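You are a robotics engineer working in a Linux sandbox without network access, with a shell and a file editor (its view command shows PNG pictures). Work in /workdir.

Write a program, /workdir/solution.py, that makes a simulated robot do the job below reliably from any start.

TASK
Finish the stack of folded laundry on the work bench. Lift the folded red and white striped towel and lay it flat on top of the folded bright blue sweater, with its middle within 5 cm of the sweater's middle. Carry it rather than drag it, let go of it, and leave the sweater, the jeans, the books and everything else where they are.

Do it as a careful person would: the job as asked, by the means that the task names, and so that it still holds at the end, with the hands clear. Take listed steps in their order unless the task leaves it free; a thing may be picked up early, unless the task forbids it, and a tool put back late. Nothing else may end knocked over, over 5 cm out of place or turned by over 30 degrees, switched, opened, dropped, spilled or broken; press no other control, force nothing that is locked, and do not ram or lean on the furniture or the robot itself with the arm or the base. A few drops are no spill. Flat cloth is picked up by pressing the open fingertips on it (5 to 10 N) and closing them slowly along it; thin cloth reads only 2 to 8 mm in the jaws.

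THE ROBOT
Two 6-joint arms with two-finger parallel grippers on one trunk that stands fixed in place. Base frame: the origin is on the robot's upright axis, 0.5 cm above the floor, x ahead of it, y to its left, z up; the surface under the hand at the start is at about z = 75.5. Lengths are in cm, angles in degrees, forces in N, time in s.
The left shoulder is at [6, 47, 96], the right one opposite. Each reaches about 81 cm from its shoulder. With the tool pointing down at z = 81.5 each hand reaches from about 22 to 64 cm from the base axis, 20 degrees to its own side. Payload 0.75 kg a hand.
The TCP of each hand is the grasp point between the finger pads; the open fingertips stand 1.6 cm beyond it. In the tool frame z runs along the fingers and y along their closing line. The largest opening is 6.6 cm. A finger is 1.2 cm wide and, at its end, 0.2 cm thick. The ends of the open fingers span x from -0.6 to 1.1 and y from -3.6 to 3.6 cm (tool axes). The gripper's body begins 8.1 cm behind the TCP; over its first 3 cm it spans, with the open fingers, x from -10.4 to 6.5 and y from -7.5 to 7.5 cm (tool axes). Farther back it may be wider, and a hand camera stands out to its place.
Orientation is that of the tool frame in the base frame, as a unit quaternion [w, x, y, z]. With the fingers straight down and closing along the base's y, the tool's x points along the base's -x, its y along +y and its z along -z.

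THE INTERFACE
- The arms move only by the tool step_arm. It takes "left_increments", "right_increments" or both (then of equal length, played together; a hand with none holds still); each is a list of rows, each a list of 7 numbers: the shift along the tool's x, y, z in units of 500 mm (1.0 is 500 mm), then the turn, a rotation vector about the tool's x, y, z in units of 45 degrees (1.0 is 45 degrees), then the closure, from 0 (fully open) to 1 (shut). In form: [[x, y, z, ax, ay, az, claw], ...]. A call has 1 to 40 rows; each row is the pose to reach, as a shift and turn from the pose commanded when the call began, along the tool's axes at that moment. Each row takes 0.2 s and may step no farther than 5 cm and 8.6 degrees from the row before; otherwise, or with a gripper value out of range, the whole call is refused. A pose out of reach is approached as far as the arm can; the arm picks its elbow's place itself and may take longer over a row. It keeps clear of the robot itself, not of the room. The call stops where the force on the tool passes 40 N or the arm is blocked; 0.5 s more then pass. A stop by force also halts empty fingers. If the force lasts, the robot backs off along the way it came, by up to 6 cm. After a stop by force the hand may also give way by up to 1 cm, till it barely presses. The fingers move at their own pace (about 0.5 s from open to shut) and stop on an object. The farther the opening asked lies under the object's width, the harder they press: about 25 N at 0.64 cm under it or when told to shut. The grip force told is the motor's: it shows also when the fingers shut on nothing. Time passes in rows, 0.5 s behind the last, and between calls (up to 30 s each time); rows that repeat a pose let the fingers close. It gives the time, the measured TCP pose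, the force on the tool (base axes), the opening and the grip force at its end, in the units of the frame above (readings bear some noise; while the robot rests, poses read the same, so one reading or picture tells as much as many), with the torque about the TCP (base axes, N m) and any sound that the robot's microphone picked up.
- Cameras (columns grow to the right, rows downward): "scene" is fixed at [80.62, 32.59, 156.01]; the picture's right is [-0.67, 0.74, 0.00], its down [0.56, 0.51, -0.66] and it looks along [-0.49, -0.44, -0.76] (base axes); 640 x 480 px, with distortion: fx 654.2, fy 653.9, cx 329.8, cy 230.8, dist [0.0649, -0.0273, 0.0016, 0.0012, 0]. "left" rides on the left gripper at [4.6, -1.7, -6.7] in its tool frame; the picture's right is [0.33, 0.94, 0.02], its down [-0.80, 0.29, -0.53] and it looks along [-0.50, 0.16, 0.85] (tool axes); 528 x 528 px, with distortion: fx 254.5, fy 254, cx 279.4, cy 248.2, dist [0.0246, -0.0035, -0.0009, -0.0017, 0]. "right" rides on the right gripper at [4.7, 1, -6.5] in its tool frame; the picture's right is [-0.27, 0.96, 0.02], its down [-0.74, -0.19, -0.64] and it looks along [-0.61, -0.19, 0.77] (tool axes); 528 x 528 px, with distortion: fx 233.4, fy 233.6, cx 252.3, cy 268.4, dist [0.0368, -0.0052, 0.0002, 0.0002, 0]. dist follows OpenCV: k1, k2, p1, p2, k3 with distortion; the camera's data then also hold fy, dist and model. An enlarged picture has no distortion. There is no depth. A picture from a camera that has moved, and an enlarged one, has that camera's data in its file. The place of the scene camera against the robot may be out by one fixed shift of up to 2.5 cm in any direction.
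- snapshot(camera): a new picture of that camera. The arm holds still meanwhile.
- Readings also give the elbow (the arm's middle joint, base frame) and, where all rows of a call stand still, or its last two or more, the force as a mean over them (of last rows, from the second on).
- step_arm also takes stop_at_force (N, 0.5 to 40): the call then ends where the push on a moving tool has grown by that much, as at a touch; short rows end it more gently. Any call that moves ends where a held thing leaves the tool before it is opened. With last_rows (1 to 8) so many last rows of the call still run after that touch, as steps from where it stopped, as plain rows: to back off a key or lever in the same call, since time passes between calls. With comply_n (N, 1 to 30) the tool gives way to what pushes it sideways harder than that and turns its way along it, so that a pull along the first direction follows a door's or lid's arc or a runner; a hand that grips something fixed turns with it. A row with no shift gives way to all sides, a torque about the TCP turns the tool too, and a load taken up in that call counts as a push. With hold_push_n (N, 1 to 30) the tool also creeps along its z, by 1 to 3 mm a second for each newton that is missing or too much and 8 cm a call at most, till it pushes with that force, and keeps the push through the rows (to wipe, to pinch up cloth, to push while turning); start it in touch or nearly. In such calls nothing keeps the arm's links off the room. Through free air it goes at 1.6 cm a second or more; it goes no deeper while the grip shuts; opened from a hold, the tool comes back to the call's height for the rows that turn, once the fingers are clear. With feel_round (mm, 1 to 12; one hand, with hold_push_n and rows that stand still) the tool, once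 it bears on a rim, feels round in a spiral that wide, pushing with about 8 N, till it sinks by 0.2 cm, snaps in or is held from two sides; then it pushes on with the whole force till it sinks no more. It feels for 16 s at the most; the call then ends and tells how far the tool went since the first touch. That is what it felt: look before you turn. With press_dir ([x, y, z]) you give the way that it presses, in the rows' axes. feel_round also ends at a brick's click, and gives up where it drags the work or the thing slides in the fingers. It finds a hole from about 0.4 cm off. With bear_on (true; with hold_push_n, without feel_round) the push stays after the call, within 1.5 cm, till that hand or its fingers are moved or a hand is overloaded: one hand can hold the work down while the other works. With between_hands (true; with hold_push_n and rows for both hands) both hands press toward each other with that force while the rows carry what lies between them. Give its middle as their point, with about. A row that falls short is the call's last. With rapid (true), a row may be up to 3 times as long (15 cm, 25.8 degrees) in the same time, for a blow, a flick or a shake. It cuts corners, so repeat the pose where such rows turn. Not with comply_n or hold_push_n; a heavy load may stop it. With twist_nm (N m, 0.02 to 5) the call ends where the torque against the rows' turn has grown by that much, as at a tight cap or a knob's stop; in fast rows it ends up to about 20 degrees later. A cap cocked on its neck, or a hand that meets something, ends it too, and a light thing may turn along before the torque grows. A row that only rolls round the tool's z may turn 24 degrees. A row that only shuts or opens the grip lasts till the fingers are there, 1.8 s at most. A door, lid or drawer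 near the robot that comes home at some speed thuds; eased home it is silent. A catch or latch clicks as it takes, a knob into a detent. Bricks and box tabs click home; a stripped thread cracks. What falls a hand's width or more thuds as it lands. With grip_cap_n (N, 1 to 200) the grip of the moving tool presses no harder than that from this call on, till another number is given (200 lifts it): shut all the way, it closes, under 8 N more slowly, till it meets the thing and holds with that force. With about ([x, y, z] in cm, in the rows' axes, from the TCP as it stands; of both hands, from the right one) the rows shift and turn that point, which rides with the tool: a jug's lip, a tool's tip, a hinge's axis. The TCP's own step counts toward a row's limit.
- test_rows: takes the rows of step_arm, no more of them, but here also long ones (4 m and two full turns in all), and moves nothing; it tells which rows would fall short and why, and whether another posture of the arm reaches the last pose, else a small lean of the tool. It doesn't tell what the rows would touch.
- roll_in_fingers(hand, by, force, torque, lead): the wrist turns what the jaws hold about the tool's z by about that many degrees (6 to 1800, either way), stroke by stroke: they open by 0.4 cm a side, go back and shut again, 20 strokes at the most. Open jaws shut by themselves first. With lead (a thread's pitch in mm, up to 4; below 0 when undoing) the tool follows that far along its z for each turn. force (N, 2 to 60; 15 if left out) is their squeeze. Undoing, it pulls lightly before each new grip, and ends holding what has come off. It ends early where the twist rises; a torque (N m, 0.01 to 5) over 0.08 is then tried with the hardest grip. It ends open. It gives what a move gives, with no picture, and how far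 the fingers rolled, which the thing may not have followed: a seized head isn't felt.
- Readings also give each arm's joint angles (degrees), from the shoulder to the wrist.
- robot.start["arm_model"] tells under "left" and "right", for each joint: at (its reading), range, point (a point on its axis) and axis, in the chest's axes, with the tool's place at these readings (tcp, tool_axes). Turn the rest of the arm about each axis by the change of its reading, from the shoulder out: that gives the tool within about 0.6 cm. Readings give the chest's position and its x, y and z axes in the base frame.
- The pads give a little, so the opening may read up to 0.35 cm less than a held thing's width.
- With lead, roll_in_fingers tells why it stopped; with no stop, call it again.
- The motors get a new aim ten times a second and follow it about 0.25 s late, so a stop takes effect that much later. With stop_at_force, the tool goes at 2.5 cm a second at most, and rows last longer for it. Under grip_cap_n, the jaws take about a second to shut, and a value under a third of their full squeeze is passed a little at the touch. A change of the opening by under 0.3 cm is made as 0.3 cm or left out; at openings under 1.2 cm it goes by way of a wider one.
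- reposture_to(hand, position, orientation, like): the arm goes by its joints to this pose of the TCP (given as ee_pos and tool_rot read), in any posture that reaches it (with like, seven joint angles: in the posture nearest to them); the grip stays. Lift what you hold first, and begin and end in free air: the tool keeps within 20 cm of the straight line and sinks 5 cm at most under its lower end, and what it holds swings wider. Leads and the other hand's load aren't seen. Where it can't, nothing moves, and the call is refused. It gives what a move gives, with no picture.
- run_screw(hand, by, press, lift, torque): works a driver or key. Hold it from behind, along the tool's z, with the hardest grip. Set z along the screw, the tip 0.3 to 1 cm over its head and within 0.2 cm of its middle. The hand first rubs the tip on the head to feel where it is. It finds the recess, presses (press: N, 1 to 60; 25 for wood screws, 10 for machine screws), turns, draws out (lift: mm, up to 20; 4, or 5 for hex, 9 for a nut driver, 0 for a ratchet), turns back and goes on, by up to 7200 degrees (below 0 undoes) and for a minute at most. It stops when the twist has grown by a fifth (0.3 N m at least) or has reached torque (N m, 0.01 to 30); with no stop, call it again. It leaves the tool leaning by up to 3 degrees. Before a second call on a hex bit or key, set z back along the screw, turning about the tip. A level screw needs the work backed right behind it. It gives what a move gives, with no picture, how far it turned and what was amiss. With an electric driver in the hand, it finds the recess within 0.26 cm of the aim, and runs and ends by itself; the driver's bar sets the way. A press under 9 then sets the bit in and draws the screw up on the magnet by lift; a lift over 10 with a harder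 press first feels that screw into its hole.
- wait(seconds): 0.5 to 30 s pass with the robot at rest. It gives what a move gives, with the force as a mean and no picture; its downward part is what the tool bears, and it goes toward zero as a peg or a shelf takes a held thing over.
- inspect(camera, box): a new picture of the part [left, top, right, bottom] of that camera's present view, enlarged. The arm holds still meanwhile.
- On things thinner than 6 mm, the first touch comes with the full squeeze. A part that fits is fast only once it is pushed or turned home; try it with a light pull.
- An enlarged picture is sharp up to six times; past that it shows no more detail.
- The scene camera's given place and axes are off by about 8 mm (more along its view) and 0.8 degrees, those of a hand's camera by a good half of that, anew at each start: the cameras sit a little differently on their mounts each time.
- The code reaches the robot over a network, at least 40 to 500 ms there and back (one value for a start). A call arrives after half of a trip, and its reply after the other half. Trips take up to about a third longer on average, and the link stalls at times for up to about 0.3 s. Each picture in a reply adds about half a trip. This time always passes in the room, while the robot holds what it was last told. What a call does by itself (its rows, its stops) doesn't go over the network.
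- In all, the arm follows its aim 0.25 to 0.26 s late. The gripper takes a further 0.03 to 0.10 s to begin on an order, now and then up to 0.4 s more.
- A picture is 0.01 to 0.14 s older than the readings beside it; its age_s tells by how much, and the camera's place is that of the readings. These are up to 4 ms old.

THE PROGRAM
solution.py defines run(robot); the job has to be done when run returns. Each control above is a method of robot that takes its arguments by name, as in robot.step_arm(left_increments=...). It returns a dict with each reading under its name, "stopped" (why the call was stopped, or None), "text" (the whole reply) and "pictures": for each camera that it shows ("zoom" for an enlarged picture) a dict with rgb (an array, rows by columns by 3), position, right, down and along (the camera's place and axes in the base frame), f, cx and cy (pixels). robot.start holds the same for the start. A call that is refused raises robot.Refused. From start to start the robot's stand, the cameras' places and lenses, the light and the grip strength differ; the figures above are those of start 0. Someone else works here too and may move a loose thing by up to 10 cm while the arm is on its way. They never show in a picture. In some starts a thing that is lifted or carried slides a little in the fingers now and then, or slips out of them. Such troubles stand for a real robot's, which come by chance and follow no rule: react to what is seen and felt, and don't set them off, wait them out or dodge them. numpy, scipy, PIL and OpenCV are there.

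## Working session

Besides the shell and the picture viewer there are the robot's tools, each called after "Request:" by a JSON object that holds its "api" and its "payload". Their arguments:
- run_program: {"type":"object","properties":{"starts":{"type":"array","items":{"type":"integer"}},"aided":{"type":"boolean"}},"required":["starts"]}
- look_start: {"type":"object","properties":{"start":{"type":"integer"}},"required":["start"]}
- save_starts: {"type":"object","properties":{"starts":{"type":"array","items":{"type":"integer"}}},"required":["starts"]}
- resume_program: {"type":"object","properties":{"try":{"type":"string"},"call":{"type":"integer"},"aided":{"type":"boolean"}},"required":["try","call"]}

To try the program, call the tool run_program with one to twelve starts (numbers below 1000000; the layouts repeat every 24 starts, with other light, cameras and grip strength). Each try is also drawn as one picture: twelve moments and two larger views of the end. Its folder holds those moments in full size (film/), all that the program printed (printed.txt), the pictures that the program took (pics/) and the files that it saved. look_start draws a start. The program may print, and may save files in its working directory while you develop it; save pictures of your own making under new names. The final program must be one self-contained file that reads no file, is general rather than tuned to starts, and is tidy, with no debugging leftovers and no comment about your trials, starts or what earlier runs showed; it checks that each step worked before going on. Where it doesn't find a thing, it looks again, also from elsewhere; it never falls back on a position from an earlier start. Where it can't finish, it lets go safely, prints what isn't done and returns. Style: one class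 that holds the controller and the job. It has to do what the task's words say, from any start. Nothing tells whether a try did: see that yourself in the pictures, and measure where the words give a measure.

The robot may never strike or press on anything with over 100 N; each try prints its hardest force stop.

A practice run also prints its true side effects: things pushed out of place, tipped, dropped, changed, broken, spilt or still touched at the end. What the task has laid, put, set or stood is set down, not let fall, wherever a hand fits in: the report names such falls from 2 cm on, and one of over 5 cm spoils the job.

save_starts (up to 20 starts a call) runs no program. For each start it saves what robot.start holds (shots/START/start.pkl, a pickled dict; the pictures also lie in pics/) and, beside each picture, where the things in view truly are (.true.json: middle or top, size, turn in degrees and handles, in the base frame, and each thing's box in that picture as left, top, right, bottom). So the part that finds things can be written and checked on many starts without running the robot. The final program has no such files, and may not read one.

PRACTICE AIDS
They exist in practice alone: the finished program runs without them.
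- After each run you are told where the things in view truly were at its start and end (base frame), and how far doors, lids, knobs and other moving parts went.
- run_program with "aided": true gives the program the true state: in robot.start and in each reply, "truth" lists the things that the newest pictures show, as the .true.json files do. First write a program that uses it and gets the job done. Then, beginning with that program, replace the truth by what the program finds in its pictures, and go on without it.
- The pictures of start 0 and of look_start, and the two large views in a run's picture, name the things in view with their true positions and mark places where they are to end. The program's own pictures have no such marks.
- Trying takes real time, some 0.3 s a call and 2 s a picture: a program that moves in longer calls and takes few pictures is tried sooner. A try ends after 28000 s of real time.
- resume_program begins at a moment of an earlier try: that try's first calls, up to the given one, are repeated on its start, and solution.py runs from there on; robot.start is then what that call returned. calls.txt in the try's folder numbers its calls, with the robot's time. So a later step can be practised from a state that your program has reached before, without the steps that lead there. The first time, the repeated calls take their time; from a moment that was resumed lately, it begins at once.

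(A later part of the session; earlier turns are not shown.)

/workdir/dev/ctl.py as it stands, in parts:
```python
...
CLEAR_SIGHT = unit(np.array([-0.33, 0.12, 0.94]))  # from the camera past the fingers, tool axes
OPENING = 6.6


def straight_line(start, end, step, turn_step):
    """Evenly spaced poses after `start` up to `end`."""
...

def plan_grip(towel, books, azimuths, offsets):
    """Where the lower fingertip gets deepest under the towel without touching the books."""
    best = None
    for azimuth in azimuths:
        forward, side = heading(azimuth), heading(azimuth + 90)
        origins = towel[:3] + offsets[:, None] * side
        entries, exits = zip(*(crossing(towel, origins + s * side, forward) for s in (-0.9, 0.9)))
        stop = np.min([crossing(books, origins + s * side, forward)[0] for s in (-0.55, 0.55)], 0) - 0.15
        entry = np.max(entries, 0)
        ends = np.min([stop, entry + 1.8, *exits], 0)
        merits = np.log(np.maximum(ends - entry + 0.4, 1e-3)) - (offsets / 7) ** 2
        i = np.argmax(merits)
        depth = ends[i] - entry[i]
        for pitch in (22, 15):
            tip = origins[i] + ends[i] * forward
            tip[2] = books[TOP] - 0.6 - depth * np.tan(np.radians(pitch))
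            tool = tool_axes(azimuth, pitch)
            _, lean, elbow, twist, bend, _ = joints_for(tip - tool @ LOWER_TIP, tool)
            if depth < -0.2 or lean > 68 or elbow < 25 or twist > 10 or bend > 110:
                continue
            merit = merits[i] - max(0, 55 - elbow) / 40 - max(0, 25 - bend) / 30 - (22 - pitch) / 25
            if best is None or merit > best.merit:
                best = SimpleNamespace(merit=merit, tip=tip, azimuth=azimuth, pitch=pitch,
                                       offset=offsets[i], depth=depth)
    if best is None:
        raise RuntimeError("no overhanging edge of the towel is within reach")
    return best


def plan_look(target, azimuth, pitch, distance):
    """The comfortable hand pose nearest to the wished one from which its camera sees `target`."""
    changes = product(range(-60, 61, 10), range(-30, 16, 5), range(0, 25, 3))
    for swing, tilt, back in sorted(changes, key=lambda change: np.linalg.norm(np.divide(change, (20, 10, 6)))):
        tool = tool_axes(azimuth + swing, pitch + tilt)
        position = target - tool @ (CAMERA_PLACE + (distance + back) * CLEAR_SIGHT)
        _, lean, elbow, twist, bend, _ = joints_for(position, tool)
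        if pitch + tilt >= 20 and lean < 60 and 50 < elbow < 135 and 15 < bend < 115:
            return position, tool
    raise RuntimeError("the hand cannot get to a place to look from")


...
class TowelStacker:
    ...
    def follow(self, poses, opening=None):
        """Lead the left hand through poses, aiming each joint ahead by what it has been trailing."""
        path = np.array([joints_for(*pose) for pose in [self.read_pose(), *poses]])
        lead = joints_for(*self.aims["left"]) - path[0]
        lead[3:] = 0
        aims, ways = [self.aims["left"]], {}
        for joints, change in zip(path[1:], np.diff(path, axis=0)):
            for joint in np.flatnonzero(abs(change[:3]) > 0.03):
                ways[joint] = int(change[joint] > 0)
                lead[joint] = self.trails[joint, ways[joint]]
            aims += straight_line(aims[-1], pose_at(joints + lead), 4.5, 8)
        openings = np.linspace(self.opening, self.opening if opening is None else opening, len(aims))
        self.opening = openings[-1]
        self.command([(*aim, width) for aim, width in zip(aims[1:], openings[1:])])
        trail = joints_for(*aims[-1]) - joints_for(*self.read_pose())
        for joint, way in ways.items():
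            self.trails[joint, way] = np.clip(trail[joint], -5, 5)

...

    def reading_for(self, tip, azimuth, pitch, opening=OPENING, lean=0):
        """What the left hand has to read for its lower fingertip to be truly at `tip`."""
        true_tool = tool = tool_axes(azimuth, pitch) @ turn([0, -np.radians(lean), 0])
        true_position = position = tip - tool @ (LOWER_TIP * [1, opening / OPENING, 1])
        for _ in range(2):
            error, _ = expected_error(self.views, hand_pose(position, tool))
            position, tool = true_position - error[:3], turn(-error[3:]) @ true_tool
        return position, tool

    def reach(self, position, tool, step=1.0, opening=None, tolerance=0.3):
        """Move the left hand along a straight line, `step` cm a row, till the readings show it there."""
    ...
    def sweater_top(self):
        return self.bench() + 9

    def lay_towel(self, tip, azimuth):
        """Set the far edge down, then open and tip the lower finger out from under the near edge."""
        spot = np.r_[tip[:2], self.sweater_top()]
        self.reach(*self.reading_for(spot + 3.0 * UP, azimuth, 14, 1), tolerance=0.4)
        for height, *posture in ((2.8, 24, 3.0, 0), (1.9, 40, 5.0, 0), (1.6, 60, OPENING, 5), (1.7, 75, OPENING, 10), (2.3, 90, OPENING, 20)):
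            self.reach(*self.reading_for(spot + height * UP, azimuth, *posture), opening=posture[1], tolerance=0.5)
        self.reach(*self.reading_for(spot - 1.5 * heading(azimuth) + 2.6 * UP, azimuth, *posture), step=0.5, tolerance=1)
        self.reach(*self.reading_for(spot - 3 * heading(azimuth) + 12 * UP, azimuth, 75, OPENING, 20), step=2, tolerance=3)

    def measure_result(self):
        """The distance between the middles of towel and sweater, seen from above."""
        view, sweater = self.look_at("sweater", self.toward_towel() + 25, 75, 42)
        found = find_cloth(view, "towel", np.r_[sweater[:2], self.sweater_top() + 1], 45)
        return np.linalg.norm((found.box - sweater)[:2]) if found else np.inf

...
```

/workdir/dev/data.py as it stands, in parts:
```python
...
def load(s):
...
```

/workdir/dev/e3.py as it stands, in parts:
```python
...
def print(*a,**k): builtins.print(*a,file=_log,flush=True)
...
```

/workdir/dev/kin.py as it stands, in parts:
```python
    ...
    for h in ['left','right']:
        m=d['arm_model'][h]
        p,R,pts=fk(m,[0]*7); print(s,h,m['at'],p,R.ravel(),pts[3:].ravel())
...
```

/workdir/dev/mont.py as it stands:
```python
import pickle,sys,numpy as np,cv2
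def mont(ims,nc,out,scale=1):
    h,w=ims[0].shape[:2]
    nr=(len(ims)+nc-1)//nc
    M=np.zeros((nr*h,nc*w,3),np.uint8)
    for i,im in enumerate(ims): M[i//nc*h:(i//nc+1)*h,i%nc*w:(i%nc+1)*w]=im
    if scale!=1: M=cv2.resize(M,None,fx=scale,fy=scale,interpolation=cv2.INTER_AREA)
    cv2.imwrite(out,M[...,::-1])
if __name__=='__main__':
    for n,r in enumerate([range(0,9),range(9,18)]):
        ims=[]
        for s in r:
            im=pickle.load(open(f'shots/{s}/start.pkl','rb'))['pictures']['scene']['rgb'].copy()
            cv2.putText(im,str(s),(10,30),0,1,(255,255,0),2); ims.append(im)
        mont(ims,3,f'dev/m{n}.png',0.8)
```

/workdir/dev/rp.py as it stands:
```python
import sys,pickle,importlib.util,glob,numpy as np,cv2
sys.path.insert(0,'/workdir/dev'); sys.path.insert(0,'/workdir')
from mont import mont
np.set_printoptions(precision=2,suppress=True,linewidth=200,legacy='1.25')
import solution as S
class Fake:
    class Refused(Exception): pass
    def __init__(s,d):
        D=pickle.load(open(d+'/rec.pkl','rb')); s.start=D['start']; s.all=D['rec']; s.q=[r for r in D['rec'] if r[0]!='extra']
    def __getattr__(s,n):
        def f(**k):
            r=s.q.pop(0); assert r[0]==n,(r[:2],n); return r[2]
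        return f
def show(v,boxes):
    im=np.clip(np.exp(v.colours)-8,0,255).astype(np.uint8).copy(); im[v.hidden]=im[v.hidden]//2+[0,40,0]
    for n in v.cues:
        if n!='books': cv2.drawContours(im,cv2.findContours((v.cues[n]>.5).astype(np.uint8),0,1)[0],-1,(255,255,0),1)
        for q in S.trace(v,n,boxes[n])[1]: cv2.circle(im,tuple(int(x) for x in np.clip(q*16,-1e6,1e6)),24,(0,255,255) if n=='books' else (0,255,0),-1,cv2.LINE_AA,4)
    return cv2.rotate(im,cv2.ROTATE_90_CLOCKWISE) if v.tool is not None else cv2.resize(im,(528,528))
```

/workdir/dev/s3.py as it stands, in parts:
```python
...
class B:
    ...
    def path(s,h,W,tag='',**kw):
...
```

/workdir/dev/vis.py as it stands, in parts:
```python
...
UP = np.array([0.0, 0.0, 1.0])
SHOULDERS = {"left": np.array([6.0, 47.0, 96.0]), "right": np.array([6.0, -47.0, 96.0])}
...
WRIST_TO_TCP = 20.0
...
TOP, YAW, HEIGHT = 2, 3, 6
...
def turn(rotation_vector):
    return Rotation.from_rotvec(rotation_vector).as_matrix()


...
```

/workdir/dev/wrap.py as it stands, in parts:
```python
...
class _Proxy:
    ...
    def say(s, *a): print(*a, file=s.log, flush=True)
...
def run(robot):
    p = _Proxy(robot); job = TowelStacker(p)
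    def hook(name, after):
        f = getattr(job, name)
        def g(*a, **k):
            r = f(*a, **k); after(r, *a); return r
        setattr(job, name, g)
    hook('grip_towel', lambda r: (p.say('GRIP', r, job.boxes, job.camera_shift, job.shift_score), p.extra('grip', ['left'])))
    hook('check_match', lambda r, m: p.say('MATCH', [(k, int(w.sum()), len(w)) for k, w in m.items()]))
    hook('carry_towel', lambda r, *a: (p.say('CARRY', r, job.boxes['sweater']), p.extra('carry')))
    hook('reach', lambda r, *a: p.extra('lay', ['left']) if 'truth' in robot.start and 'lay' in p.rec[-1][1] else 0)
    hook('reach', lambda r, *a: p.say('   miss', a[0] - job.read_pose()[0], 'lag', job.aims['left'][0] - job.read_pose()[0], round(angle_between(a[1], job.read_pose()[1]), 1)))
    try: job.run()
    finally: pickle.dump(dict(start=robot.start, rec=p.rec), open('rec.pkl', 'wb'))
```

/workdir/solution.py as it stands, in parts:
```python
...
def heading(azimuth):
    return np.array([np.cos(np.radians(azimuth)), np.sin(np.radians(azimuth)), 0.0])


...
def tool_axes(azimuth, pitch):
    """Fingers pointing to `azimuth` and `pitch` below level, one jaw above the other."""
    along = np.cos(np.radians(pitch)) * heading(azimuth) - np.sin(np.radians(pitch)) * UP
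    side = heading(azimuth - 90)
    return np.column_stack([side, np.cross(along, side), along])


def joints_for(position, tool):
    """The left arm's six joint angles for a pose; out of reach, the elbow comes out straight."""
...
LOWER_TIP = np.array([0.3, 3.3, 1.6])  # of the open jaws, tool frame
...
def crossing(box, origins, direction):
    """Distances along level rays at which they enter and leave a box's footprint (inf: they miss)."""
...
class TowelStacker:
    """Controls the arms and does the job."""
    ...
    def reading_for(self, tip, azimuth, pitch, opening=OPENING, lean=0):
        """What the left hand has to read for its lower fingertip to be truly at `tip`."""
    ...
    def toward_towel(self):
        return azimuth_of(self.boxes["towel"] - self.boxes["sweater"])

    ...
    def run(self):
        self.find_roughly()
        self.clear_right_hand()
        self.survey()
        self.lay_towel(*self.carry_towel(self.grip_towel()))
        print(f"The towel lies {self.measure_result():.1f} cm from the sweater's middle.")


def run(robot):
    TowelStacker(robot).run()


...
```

```bash
cd /workdir && grep -v MATCH runs/011_start4/log.txt | tail -32 | cut -c1-220; echo; grep -v MATCH runs/011_start9/log.txt | tail -40 | cut -c1-220; ls runs/011_start4 runs/011_start4/film
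```

```text
27.4 grip_towel/reach [38.91, -5.81, 89.57] F [-9. 14.  4.] w 6.6 
   miss [ 0.14 -0.03  0.13] lag [-0.1  -0.13 -0.37] 0.7
29.2 grip_towel/reach [38.92, -5.86, 90.41] F [ 0.  1. -9.] w 6.6 
   miss [0.16 0.02 0.59] lag [ 0.1  -0.17  2.3 ] 1.0
32.7 grip_towel/shut_jaws [39.04, -6.05, 91.26] F [ 2. -2. -6.] w 1.22 
GRIP namespace(merit=np.float64(0.5577198412849612), tip=array([38.78, -6.46, 86.61]), azimuth=np.float64(-72.56420961950515), pitch=22, offset=np.float64(-3.0), depth=np.float64(1.6988578391963705)) {'towel': array([ 43
TRUE grip [44.7, -13.3, 90.1] -95.0 12
35.0 carry_towel/reach [38.84, -5.76, 92.26] F [ 1. -3.  6.] w 1.09 
   miss [-0.   -0.05  0.3 ] lag [ 0.02  0.17 -0.52] 0.7
39.9 carry_towel/reach [38.36, 23.32, 92.6] F [-12.  -1.   4.] w 1.09 
   miss [-0.1   0.05 -0.04] lag [-0.11  0.14 -0.35] 0.8
CARRY (array([38.09, 21.8 , 92.47]), np.float64(-89.99999999999999)) [41.09 15.64 81.97  3.14 34.   28.    0.5 ]
TRUE carry [41.8, 15.0, 92.2] -113.0 7
TRUE carry [41.8, 15.0, 92.2] -113.0 7
42.5 lay_towel/reach [38.02, 23.19, 88.57] F [-8.  4.  6.] w 1.08 
43.6 lay_towel/reach [38.07, 23.19, 88.49] F [-11.  -0.   7.] w 1.05 
TRUE lay [41.5, 14.8, 87.4] -113.0 11
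   miss [ 0.15  0.15 -0.28] lag [ 0.07  0.27 -0.61] 0.8
45.7 lay_towel/reach [38.15, 22.8, 89.57] F [ -1.   2. -10.] w 2.98 
TRUE lay [41.4, 14.7, 87.8] -113.0 13
   miss [ 0.19  0.04 -0.38] lag [0.32 0.03 0.81] 0.9
48.1 lay_towel/reach [38.38, 21.57, 89.65] F [  2.   1. -10.] w 4.96 
TRUE lay [41.5, 14.3, 87.5] -113.0 12
   miss [ 0.18  0.13 -0.29] lag [ 0.46 -0.    0.88] 0.5
50.8 lay_towel/reach [38.68, 20.05, 89.41] F [ 2.  1. -9.] w 6.58 
TRUE lay [41.6, 13.7, 87.3] -112.0 11
   miss [-0.03 -0.11  0.05] lag [ 0.34 -0.28  1.13] 0.6
53.2 lay_towel/reach [38.41, 18.77, 89.34] F [-10.   8.  -0.] w 6.6 
TRUE lay [41.6, 13.0, 87.5] -111.0 12
   miss [ 0.13  0.24 -0.25] lag [ 0.07 -0.15 -0.42] 0.5
55.7 lay_towel/reach [38.25, 17.44, 90.79] F [-15.  17.  18.] w 6.61 
57.4 lay_towel/reach [38.3, 17.35, 90.83] F [-4.  5.  5.] w 6.61 stopped in row 4 (left hand): the force on the tool passed its limit at 40 N (the readings are from after the stop); the commanded pose is now the measured

34.9 grip_towel/reach [47.02, -2.89, 89.44] F [ 2. -3.  4.] w 6.6 
   miss [ 0.07 -0.02  0.06] lag [ 0.01  0.3  -0.76] 0.4
36.5 grip_towel/reach [46.9, -2.8, 90.06] F [ 4. -4. -7.] w 6.6 
   miss [ 0.19 -0.12  0.39] lag [0.24 0.07 2.2 ] 1.0
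39.8 grip_towel/shut_jaws [47.07, -2.75, 90.37] F [ 9. -8. -2.] w 1.2 
GRIP namespace(merit=np.float64(0.011126396992314685), tip=array([46.27, -3.26, 85.94]), azimuth=np.float64(-86.99907219112521), pitch=22, offset=np.float64(3.25), depth=np.float64(0.854437947262916)) {'towel': array([ 4
TRUE grip [44.5, -12.2, 88.8] -155.0 11
42.1 carry_towel/reach [46.9, -2.79, 91.55] F [ 3. -4.  4.] w 1.05 
   miss [0.06 0.04 0.33] lag [-0.03  0.33 -0.55] 0.9
47.2 carry_towel/reach [44.99, 26.88, 91.89] F [ 14.  -2. -10.] w 1.04 
   miss [ 0.23  0.09 -0.2 ] lag [0.09 0.27 1.02] 0.7
CARRY (array([44.66, 25.39, 91.41]), np.float64(-88.75463557243349)) [41.56 18.42 80.91  0.02 34.   28.    0.5 ]
TRUE carry [42.3, 17.4, 91.5] -157.0 6
TRUE carry [42.3, 17.4, 91.5] -157.0 6
49.9 lay_towel/reach [45.05, 26.59, 87.57] F [-12.   2.   5.] w 1.04 
51.0 lay_towel/reach [45.06, 26.62, 87.43] F [-13.  -1.   6.] w 1.05 
TRUE lay [42.3, 17.2, 86.2] -158.0 11
   miss [ 0.14  0.32 -0.11] lag [ 0.31  0.57 -0.28] 1.0
53.2 lay_towel/reach [45.52, 26.37, 88.59] F [ 3.  2. -9.] w 3.02 
TRUE lay [42.5, 17.3, 86.5] -159.0 11
   miss [-0.21  0.06 -0.24] lag [0.13 0.16 1.  ] 1.0
55.8 lay_towel/reach [45.18, 25.16, 88.66] F [-1.  2. -8.] w 5.03 
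TRUE lay [42.2, 16.9, 86.1] -157.0 10
   miss [ 0.3   0.09 -0.11] lag [0.52 0.09 1.26] 0.8
58.5 lay_towel/reach [45.4, 23.36, 88.84] F [-1.  1. -7.] w 6.34 
TRUE lay [42.1, 16.2, 86.0] -158.0 8
   miss [ 0.1   0.1  -0.17] lag [ 0.53 -0.08  1.42] 0.8
61.0 lay_towel/reach [45.43, 22.36, 88.61] F [-12.   8.  -1.] w 6.34 
TRUE lay [42.1, 15.9, 86.0] -159.0 7
   miss [-0.08  0.11 -0.31] lag [ 0.03 -0.12 -0.33] 0.3
63.6 lay_towel/reach [45.0, 21.42, 88.21] F [-4.  6.  2.] w 6.34 
TRUE lay [42.1, 15.5, 84.9] -159.0 0
   miss [-0.08  0.22 -0.12] lag [-0.17  0.1  -0.48] 0.5
65.7 lay_towel/reach [45.47, 23.31, 88.8] F [ 13. -10.  -2.] w 6.34 
TRUE lay [42.1, 15.5, 84.9] -159.0 0
   miss [-0.57 -0.16 -0.41] lag [-0.05  0.18  0.94] 1.1
68.2 lay_towel/reach [44.75, 25.6, 98.35] F [ 0. -2. -9.] w 6.34 
TRUE lay [42.1, 15.5, 84.9] -159.0 0
   miss [ 0.19 -0.15  0.33] lag [ 0.07 -0.02  1.45] 0.5
71.2 measure_result/look_at/swing [31.41, 18.66, 113.7] F [ 0.  1. -9.] w 6.34 
runs/011_start4:
calls.txt
film
film.png
log.txt
pics
printed.txt
rec.pkl
solution.py

runs/011_start4/film:
00_0s.png
01_0s.png
02_5s.png
03_12s.png
04_20s.png
05_26s.png
06_40s.png
07_40s.png
08_46s.png
09_51s.png
10_57s.png
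11_57s.png
```

```bash
cd /workdir && cat > dev/ex.py <<'E'
import sys,pickle,cv2; sys.path.insert(0,'dev')
from mont import mont
ims=[]
for d in sys.argv[1:]:
    D=pickle.load(open(d+'/rec.pkl','rb'))
    ims+=[cv2.rotate(r[2]['pictures']['left']['rgb'],0) for r in D['rec'] if r[0]=='extra' and 'left' in r[2]['pictures']][:8]
mont(ims,4,'dev/v.png',.7)
E
python dev/ex.py runs/011_start4 runs/011_start9
```

```text
(no output)
```

View /workdir/dev/v.png

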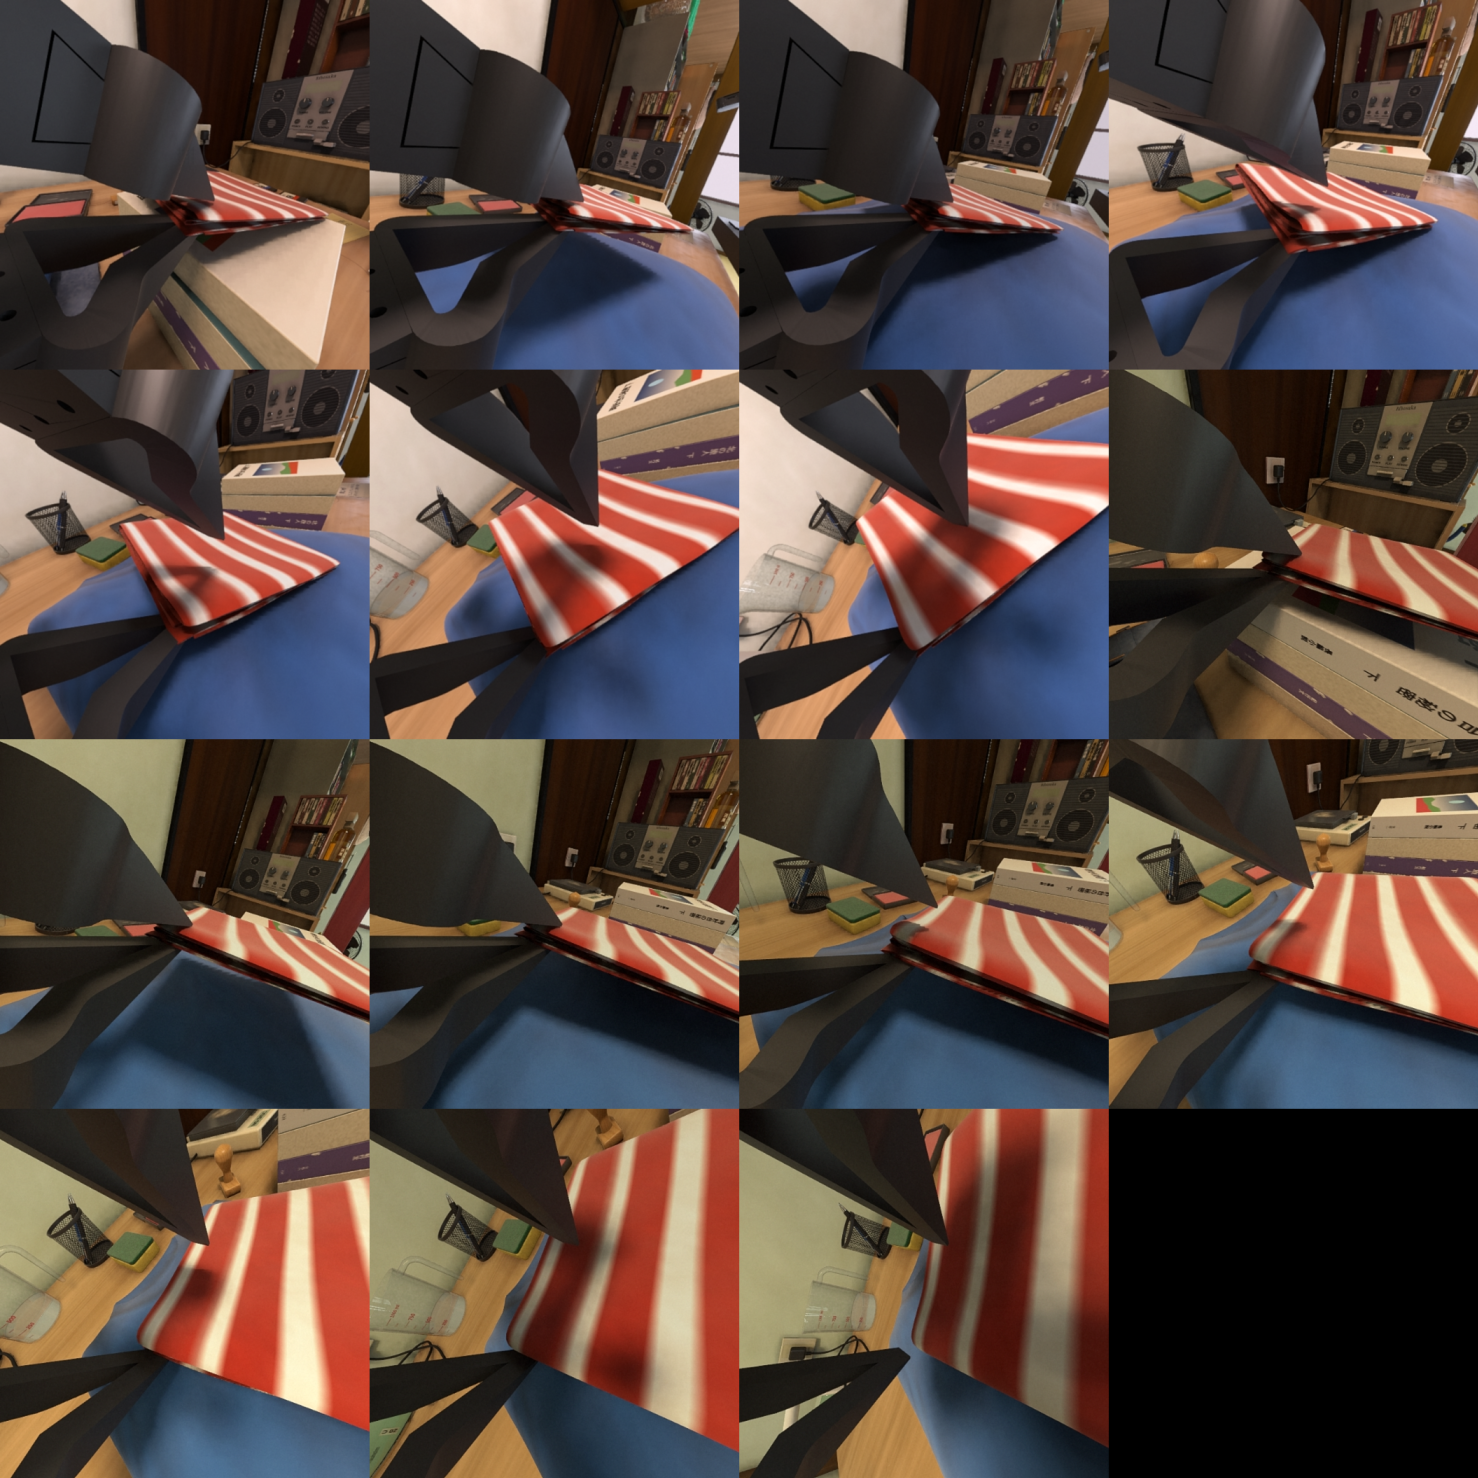

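View /workdir/runs/011_start4/film/10_57s.png

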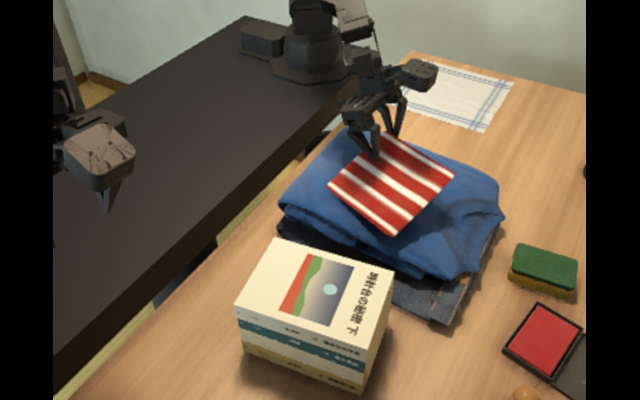

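```bash
cd /workdir && cat > dev/t7.py <<'E'
import sys; sys.path.insert(0,'dev')
from rp import *
F=Fake('runs/011_start7'); j=S.TowelStacker(F)
try: j.run()
except Exception as e: print(repr(e))
print(j.boxes)
for t in F.start['truth']:
    if any(k in t['name'] for k in ('towel','sweater','book')): print(t['name'],t['centre'],t['size'],t['yaw'])
T,B=j.boxes['towel'],j.boxes['books']
from solution import *
offsets=np.arange(-7,7.1,.25)
for az in j.toward_towel()+np.arange(-20,101,10):
    forward, side = heading(az), heading(az + 90)
    origins = T[:3] + offsets[:, None] * side
    entries, exits = zip(*(crossing(T, origins + s * side, forward) for s in (-0.9, 0.9)))
    stop = np.min([crossing(B, origins + s * side, forward)[0] for s in (-0.55, 0.55)], 0) - 0.15
    entry = np.max(entries, 0)
    ends = np.min([stop, entry + 1.8, *exits], 0)
    merits = np.log(np.maximum(ends - entry + 0.4, 1e-3)) - (offsets / 7) ** 2
    i=np.argmax(merits); tip=origins[i]+ends[i]*forward; tip[2]=B[2]-1
    tool=tool_axes(az,15)
    print(round(az),offsets[i],round(ends[i]-entry[i],2),tip,joints_for(tip-tool@LOWER_TIP,tool),joints_for(*j.reading_for(tip,az,15)))
print([ (q['at'],q['range']) for q in F.start['arm_model']['left']['joints']] if 'joints' in F.start['arm_model']['left'] else F.start['arm_model']['left'])
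E
python dev/t7.py; grep -i -E "grip|plan" runs/008_start7/printed.txt | head -5 | cut -c1-300
```

```text
RuntimeError('no overhanging edge of the towel is within reach')
{'towel': array([ 56.41, -21.92,  89.81,   0.53,  14.83,  14.99,   1.  ]), 'sweater': array([47.68,  3.74, 82.  ,  0.11, 34.  , 28.  ,  0.5 ]), 'books': array([ 55.38, -21.99,  88.69,   0.14,  18.31,  12.79,  11.93])}
folded tea towel [54.7, -22.9, 89.6] [14.9, 15.5, 1.6] 119.0
folded sweater [50.8, 5.9, 82.8] [29.1, 36.1, 5.7] -84.0
book [53.9, -23.3, 87.3] [18.2, 12.8, 3.0] -173.0
book [53.9, -23.3, 84.3] [18.2, 12.8, 3.0] 7.0
book [53.9, -23.3, 81.3] [18.2, 12.8, 3.0] -173.0
book [53.9, -23.3, 78.3] [18.2, 12.8, 3.0] 7.0
-91 0.75 1.79 [ 57.31 -15.01  87.69] [-38.92  78.38  11.22 -71.01  53.91 -11.78] [-38.95  78.39  11.22 -75.22  52.88 -11.57]
-81 1.75 1.79 [ 57.13 -15.12  87.69] [-41.17  78.37  11.22 -66.97  42.47 -17.69] [-41.21  78.38  11.22 -71.29  41.39 -17.38]
-71 3.0 1.8 [ 57.23 -15.    87.69] [-43.63  78.35  11.22 -59.33  31.33 -27.07] [-43.67  78.37  11.22 -63.75  30.21 -26.68]
-61 3.75 1.72 [ 56.87 -14.98  87.69] [-46.87  78.34  11.22 -41.97  20.96 -46.18] [-46.89  78.35  11.22 -46.36  19.8  -45.82]
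-51 5.25 1.78 [ 57.44 -14.82  87.69] [-49.63  74.21  19.56  -7.78  11.34 -81.96] [-49.65  73.94  20.1  -11.6    9.88 -82.17]
-41 6.25 1.74 [ 57.68 -14.72  87.69] [ -52.69   78.34   11.22   35.85   19.16 -127.32] [ -52.71   78.32   11.22   32.95   18.14 -128.45]
-31 7.0 1.76 [ 57.9  -14.64  87.69] [ -55.59   78.35   11.22   56.35   28.62 -149.52] [ -55.62   78.32   11.22   53.21   27.73 -150.42]
-21 7.0 1.42 [ 57.18 -14.71  87.69] [ -58.95   78.36   11.22   65.9    40.36 -160.91] [ -58.98   78.31   11.22   62.54   39.54 -161.6 ]
-11 7.0 1.07 [ 56.47 -14.8   87.69] [ -61.8    78.37   11.22   70.57   52.31 -167.51] [ -61.83   78.31   11.22   67.07   51.52 -168.06]
-1 7.0 0.62 [ 55.71 -14.91  87.69] [ -64.1    78.39   11.22   73.06   64.   -172.03] [ -64.13   78.32   11.22   69.46   63.22 -172.51]
9 -7.0 1.8 [ 54.48 -29.31  87.69] [ -70.08   78.47   11.22   74.67   79.34 -176.77] [ -70.1    78.4    11.22   71.     78.56 -177.18]
19 -6.25 1.8 [ 54.36 -29.22  87.69] [ -70.41   78.48   11.22   74.99   89.31 -179.5 ] [ -70.44   78.41   11.22   71.28   88.53 -179.88]
29 -5.5 1.8 [ 54.3  -29.36  87.69] [-70.35  78.49  11.22  74.86  98.9  177.9 ] [-70.37  78.42  11.22  71.11  98.12 177.53]
{'at': [52.79, 21.28, 0.0, 71.06, 0.03, 88.38, 52.7], 'range': [[-175.0, 175.0], [-104.0, 70.0], [0.0, 0.0], [2.0, 178.0], [-175.0, 175.0], [-105.0, 126.0], [-175.0, 175.0]], 'point': [[6.0, 47.0, -4.8], [6.0, 47.0, 0.0], [6.0, 47.0, 0.0], [15.94, 33.91, 25.79], [28.02, 17.99, 24.98], [34.07, 10.04, 24.57], [33.98, 10.14, 14.09]], 'axis': [[0.0, 0.0, -1.0], [0.7964, 0.6047, 0.0], [0.0, 0.0, 0.0], [0.7964, 0.6047, 0.0], [-0.6042, 0.7958, 0.0408], [0.7964, 0.6047, -0.0006], [0.0081, -0.0096, 0.9999]], 'slides': [False, False, False, False, False, False, False], 'tcp': [33.91, 10.23, 4.59], 'tool_axes':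 [[-1.0, 0.0008, 0.0073], [0.0008, 1.0, 0.0096], [-0.0073, 0.0096, -0.9999]]}
```

View /workdir/runs/008_start7/film.png

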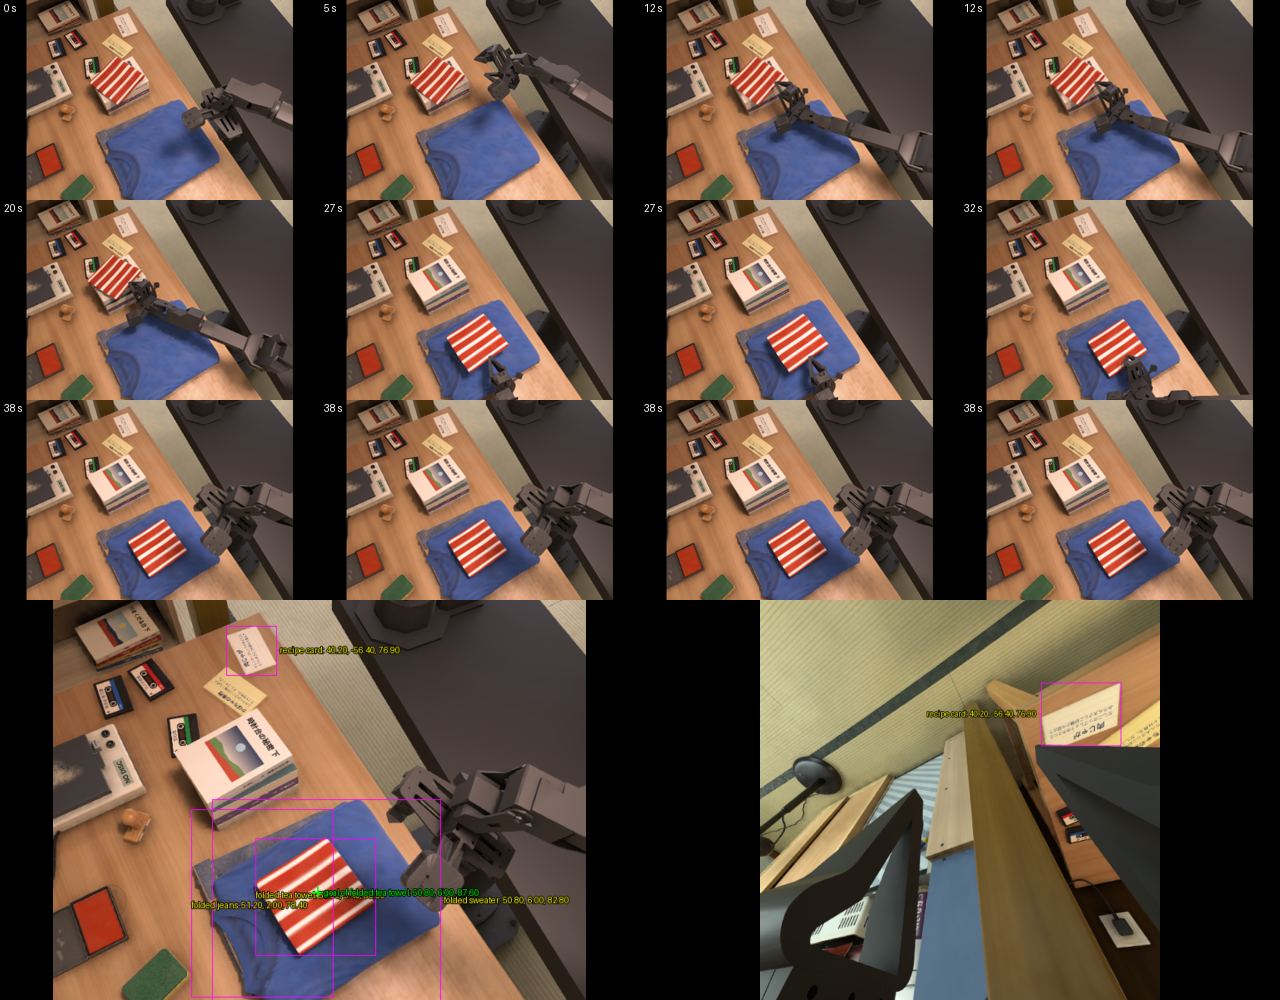

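```bash
cd /workdir && python - <<'E'
import re
s=open('dev/ctl.py').read()
a=s.index('def plan_grip'); b=s.index('def plan_look')
s=s[:a]+'''def plan_grip(towel, books, azimuths, offsets):
    """Where the lower fingertip gets deepest under the towel without touching the books."""
    grips = []
    for azimuth, pitch in product(azimuths, (22, 15)):
        forward, side, tool = heading(azimuth), heading(azimuth + 90), tool_axes(azimuth, pitch)
        origins = np.r_[towel[:2], books[TOP] - 0.6] + offsets[:, None] * side
        entries, exits = zip(*(crossing(towel, origins + s * side, forward) for s in (-0.9, 0.9)))
        stops = [crossing(books, origins + s * side, forward)[0] - 0.15 for s in (-0.55, 0.55)]
        wrists = origins - tool @ LOWER_TIP - WRIST_TO_TCP * tool[:, 2] - SHOULDERS["left"]
        ahead = wrists @ forward
        stretch = np.sqrt(np.maximum(WRIST_REACH ** 2 + ahead ** 2 - (wrists ** 2).sum(1), 0)) - ahead
        entry = np.max(entries, 0)
        depths = np.min([entry + 1.8, stretch, *stops, *exits], 0) - entry
        merits = np.log(np.maximum(depths + 0.4, 1e-3)) - (offsets / 7) ** 2
        i = np.argmax(merits)
        tip = origins[i] + (entry[i] + depths[i]) * forward - depths[i] * np.tan(np.radians(pitch)) * UP
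        _, _, elbow, twist, bend, _ = joints_for(tip - tool @ LOWER_TIP, tool)
        if depths[i] > -0.2:
            awkward = np.array([55 - elbow, 25 - bend, bend - 105, twist, 22 - pitch]) / (40, 30, 3, 10, 25)
            grips.append(SimpleNamespace(merit=merits[i] - np.maximum(awkward, 0).sum(), tip=tip,
                                         azimuth=azimuth, pitch=pitch, offset=offsets[i], depth=depths[i]))
    if not grips:
        raise RuntimeError("no overhanging edge of the towel is within reach")
    return max(grips, key=lambda grip: grip.merit)


'''+s[b:]
a=s.index('    def lay_towel'); b=s.index('    def measure_result')
s=s[:a]+'''    def lay_towel(self, tip, azimuth):
        """Set the far edge down, then open the jaws and lower the near edge on the lower finger."""
        spot = np.r_[tip[:2], self.sweater_top()]
        self.reach(*self.reading_for(spot + 3.0 * UP, azimuth, 14, 1), tolerance=0.4)
        for back, height, pitch, opening in RELEASE:
            tip = spot - back * heading(azimuth) + height * UP
            self.reach(*self.reading_for(tip, azimuth, pitch, opening), step=0.5, opening=opening, tolerance=0.5)
        self.reach(*self.reading_for(tip - heading(azimuth) + 10 * UP, azimuth, pitch), step=2, tolerance=3)

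'''+s[b:]
s=s.replace('OPENING = 6.6\n','''OPENING = 6.6
WRIST_REACH = 59.6
RELEASE = ((0, 2.8, 24, 3.0), (0.2, 1.9, 40, 4.8), (0.7, 1.0, 58, OPENING), (1.2, 0.1, 58, OPENING), (3.2, 0.9, 58, OPENING))
''')
s=s.replace('''    def reading_for(self, tip, azimuth, pitch, opening=OPENING, lean=0):''','''    def reading_for(self, tip, azimuth, pitch, opening=OPENING):''').replace(' @ turn([0, -np.radians(lean), 0])','')
s=s.replace('''        openings = np.linspace(self.opening, self.opening if opening is None else opening, len(aims))
''','''        openings = np.linspace(self.opening, self.opening if opening is None else opening, len(aims))
        openings = 0.6 * np.round(openings / 0.6)
''')
open('dev/ctl.py','w').write(s)
w=open('dev/wrap.py').read()
w=w.replace("(p.say('GRIP', r, job.boxes, job.camera_shift, job.shift_score)","(p.say('GRIP', {k:np.round(v,2).tolist() for k,v in vars(r).items()}, job.camera_shift, round(job.shift_score,2)), p.say('BOXES', job.boxes)")
open('dev/wrap.py','w').write(w)
E
cat dev/vis.py dev/ctl.py dev/wrap.py > solution.py && python -c "import solution"
```

```text
(no output)
```

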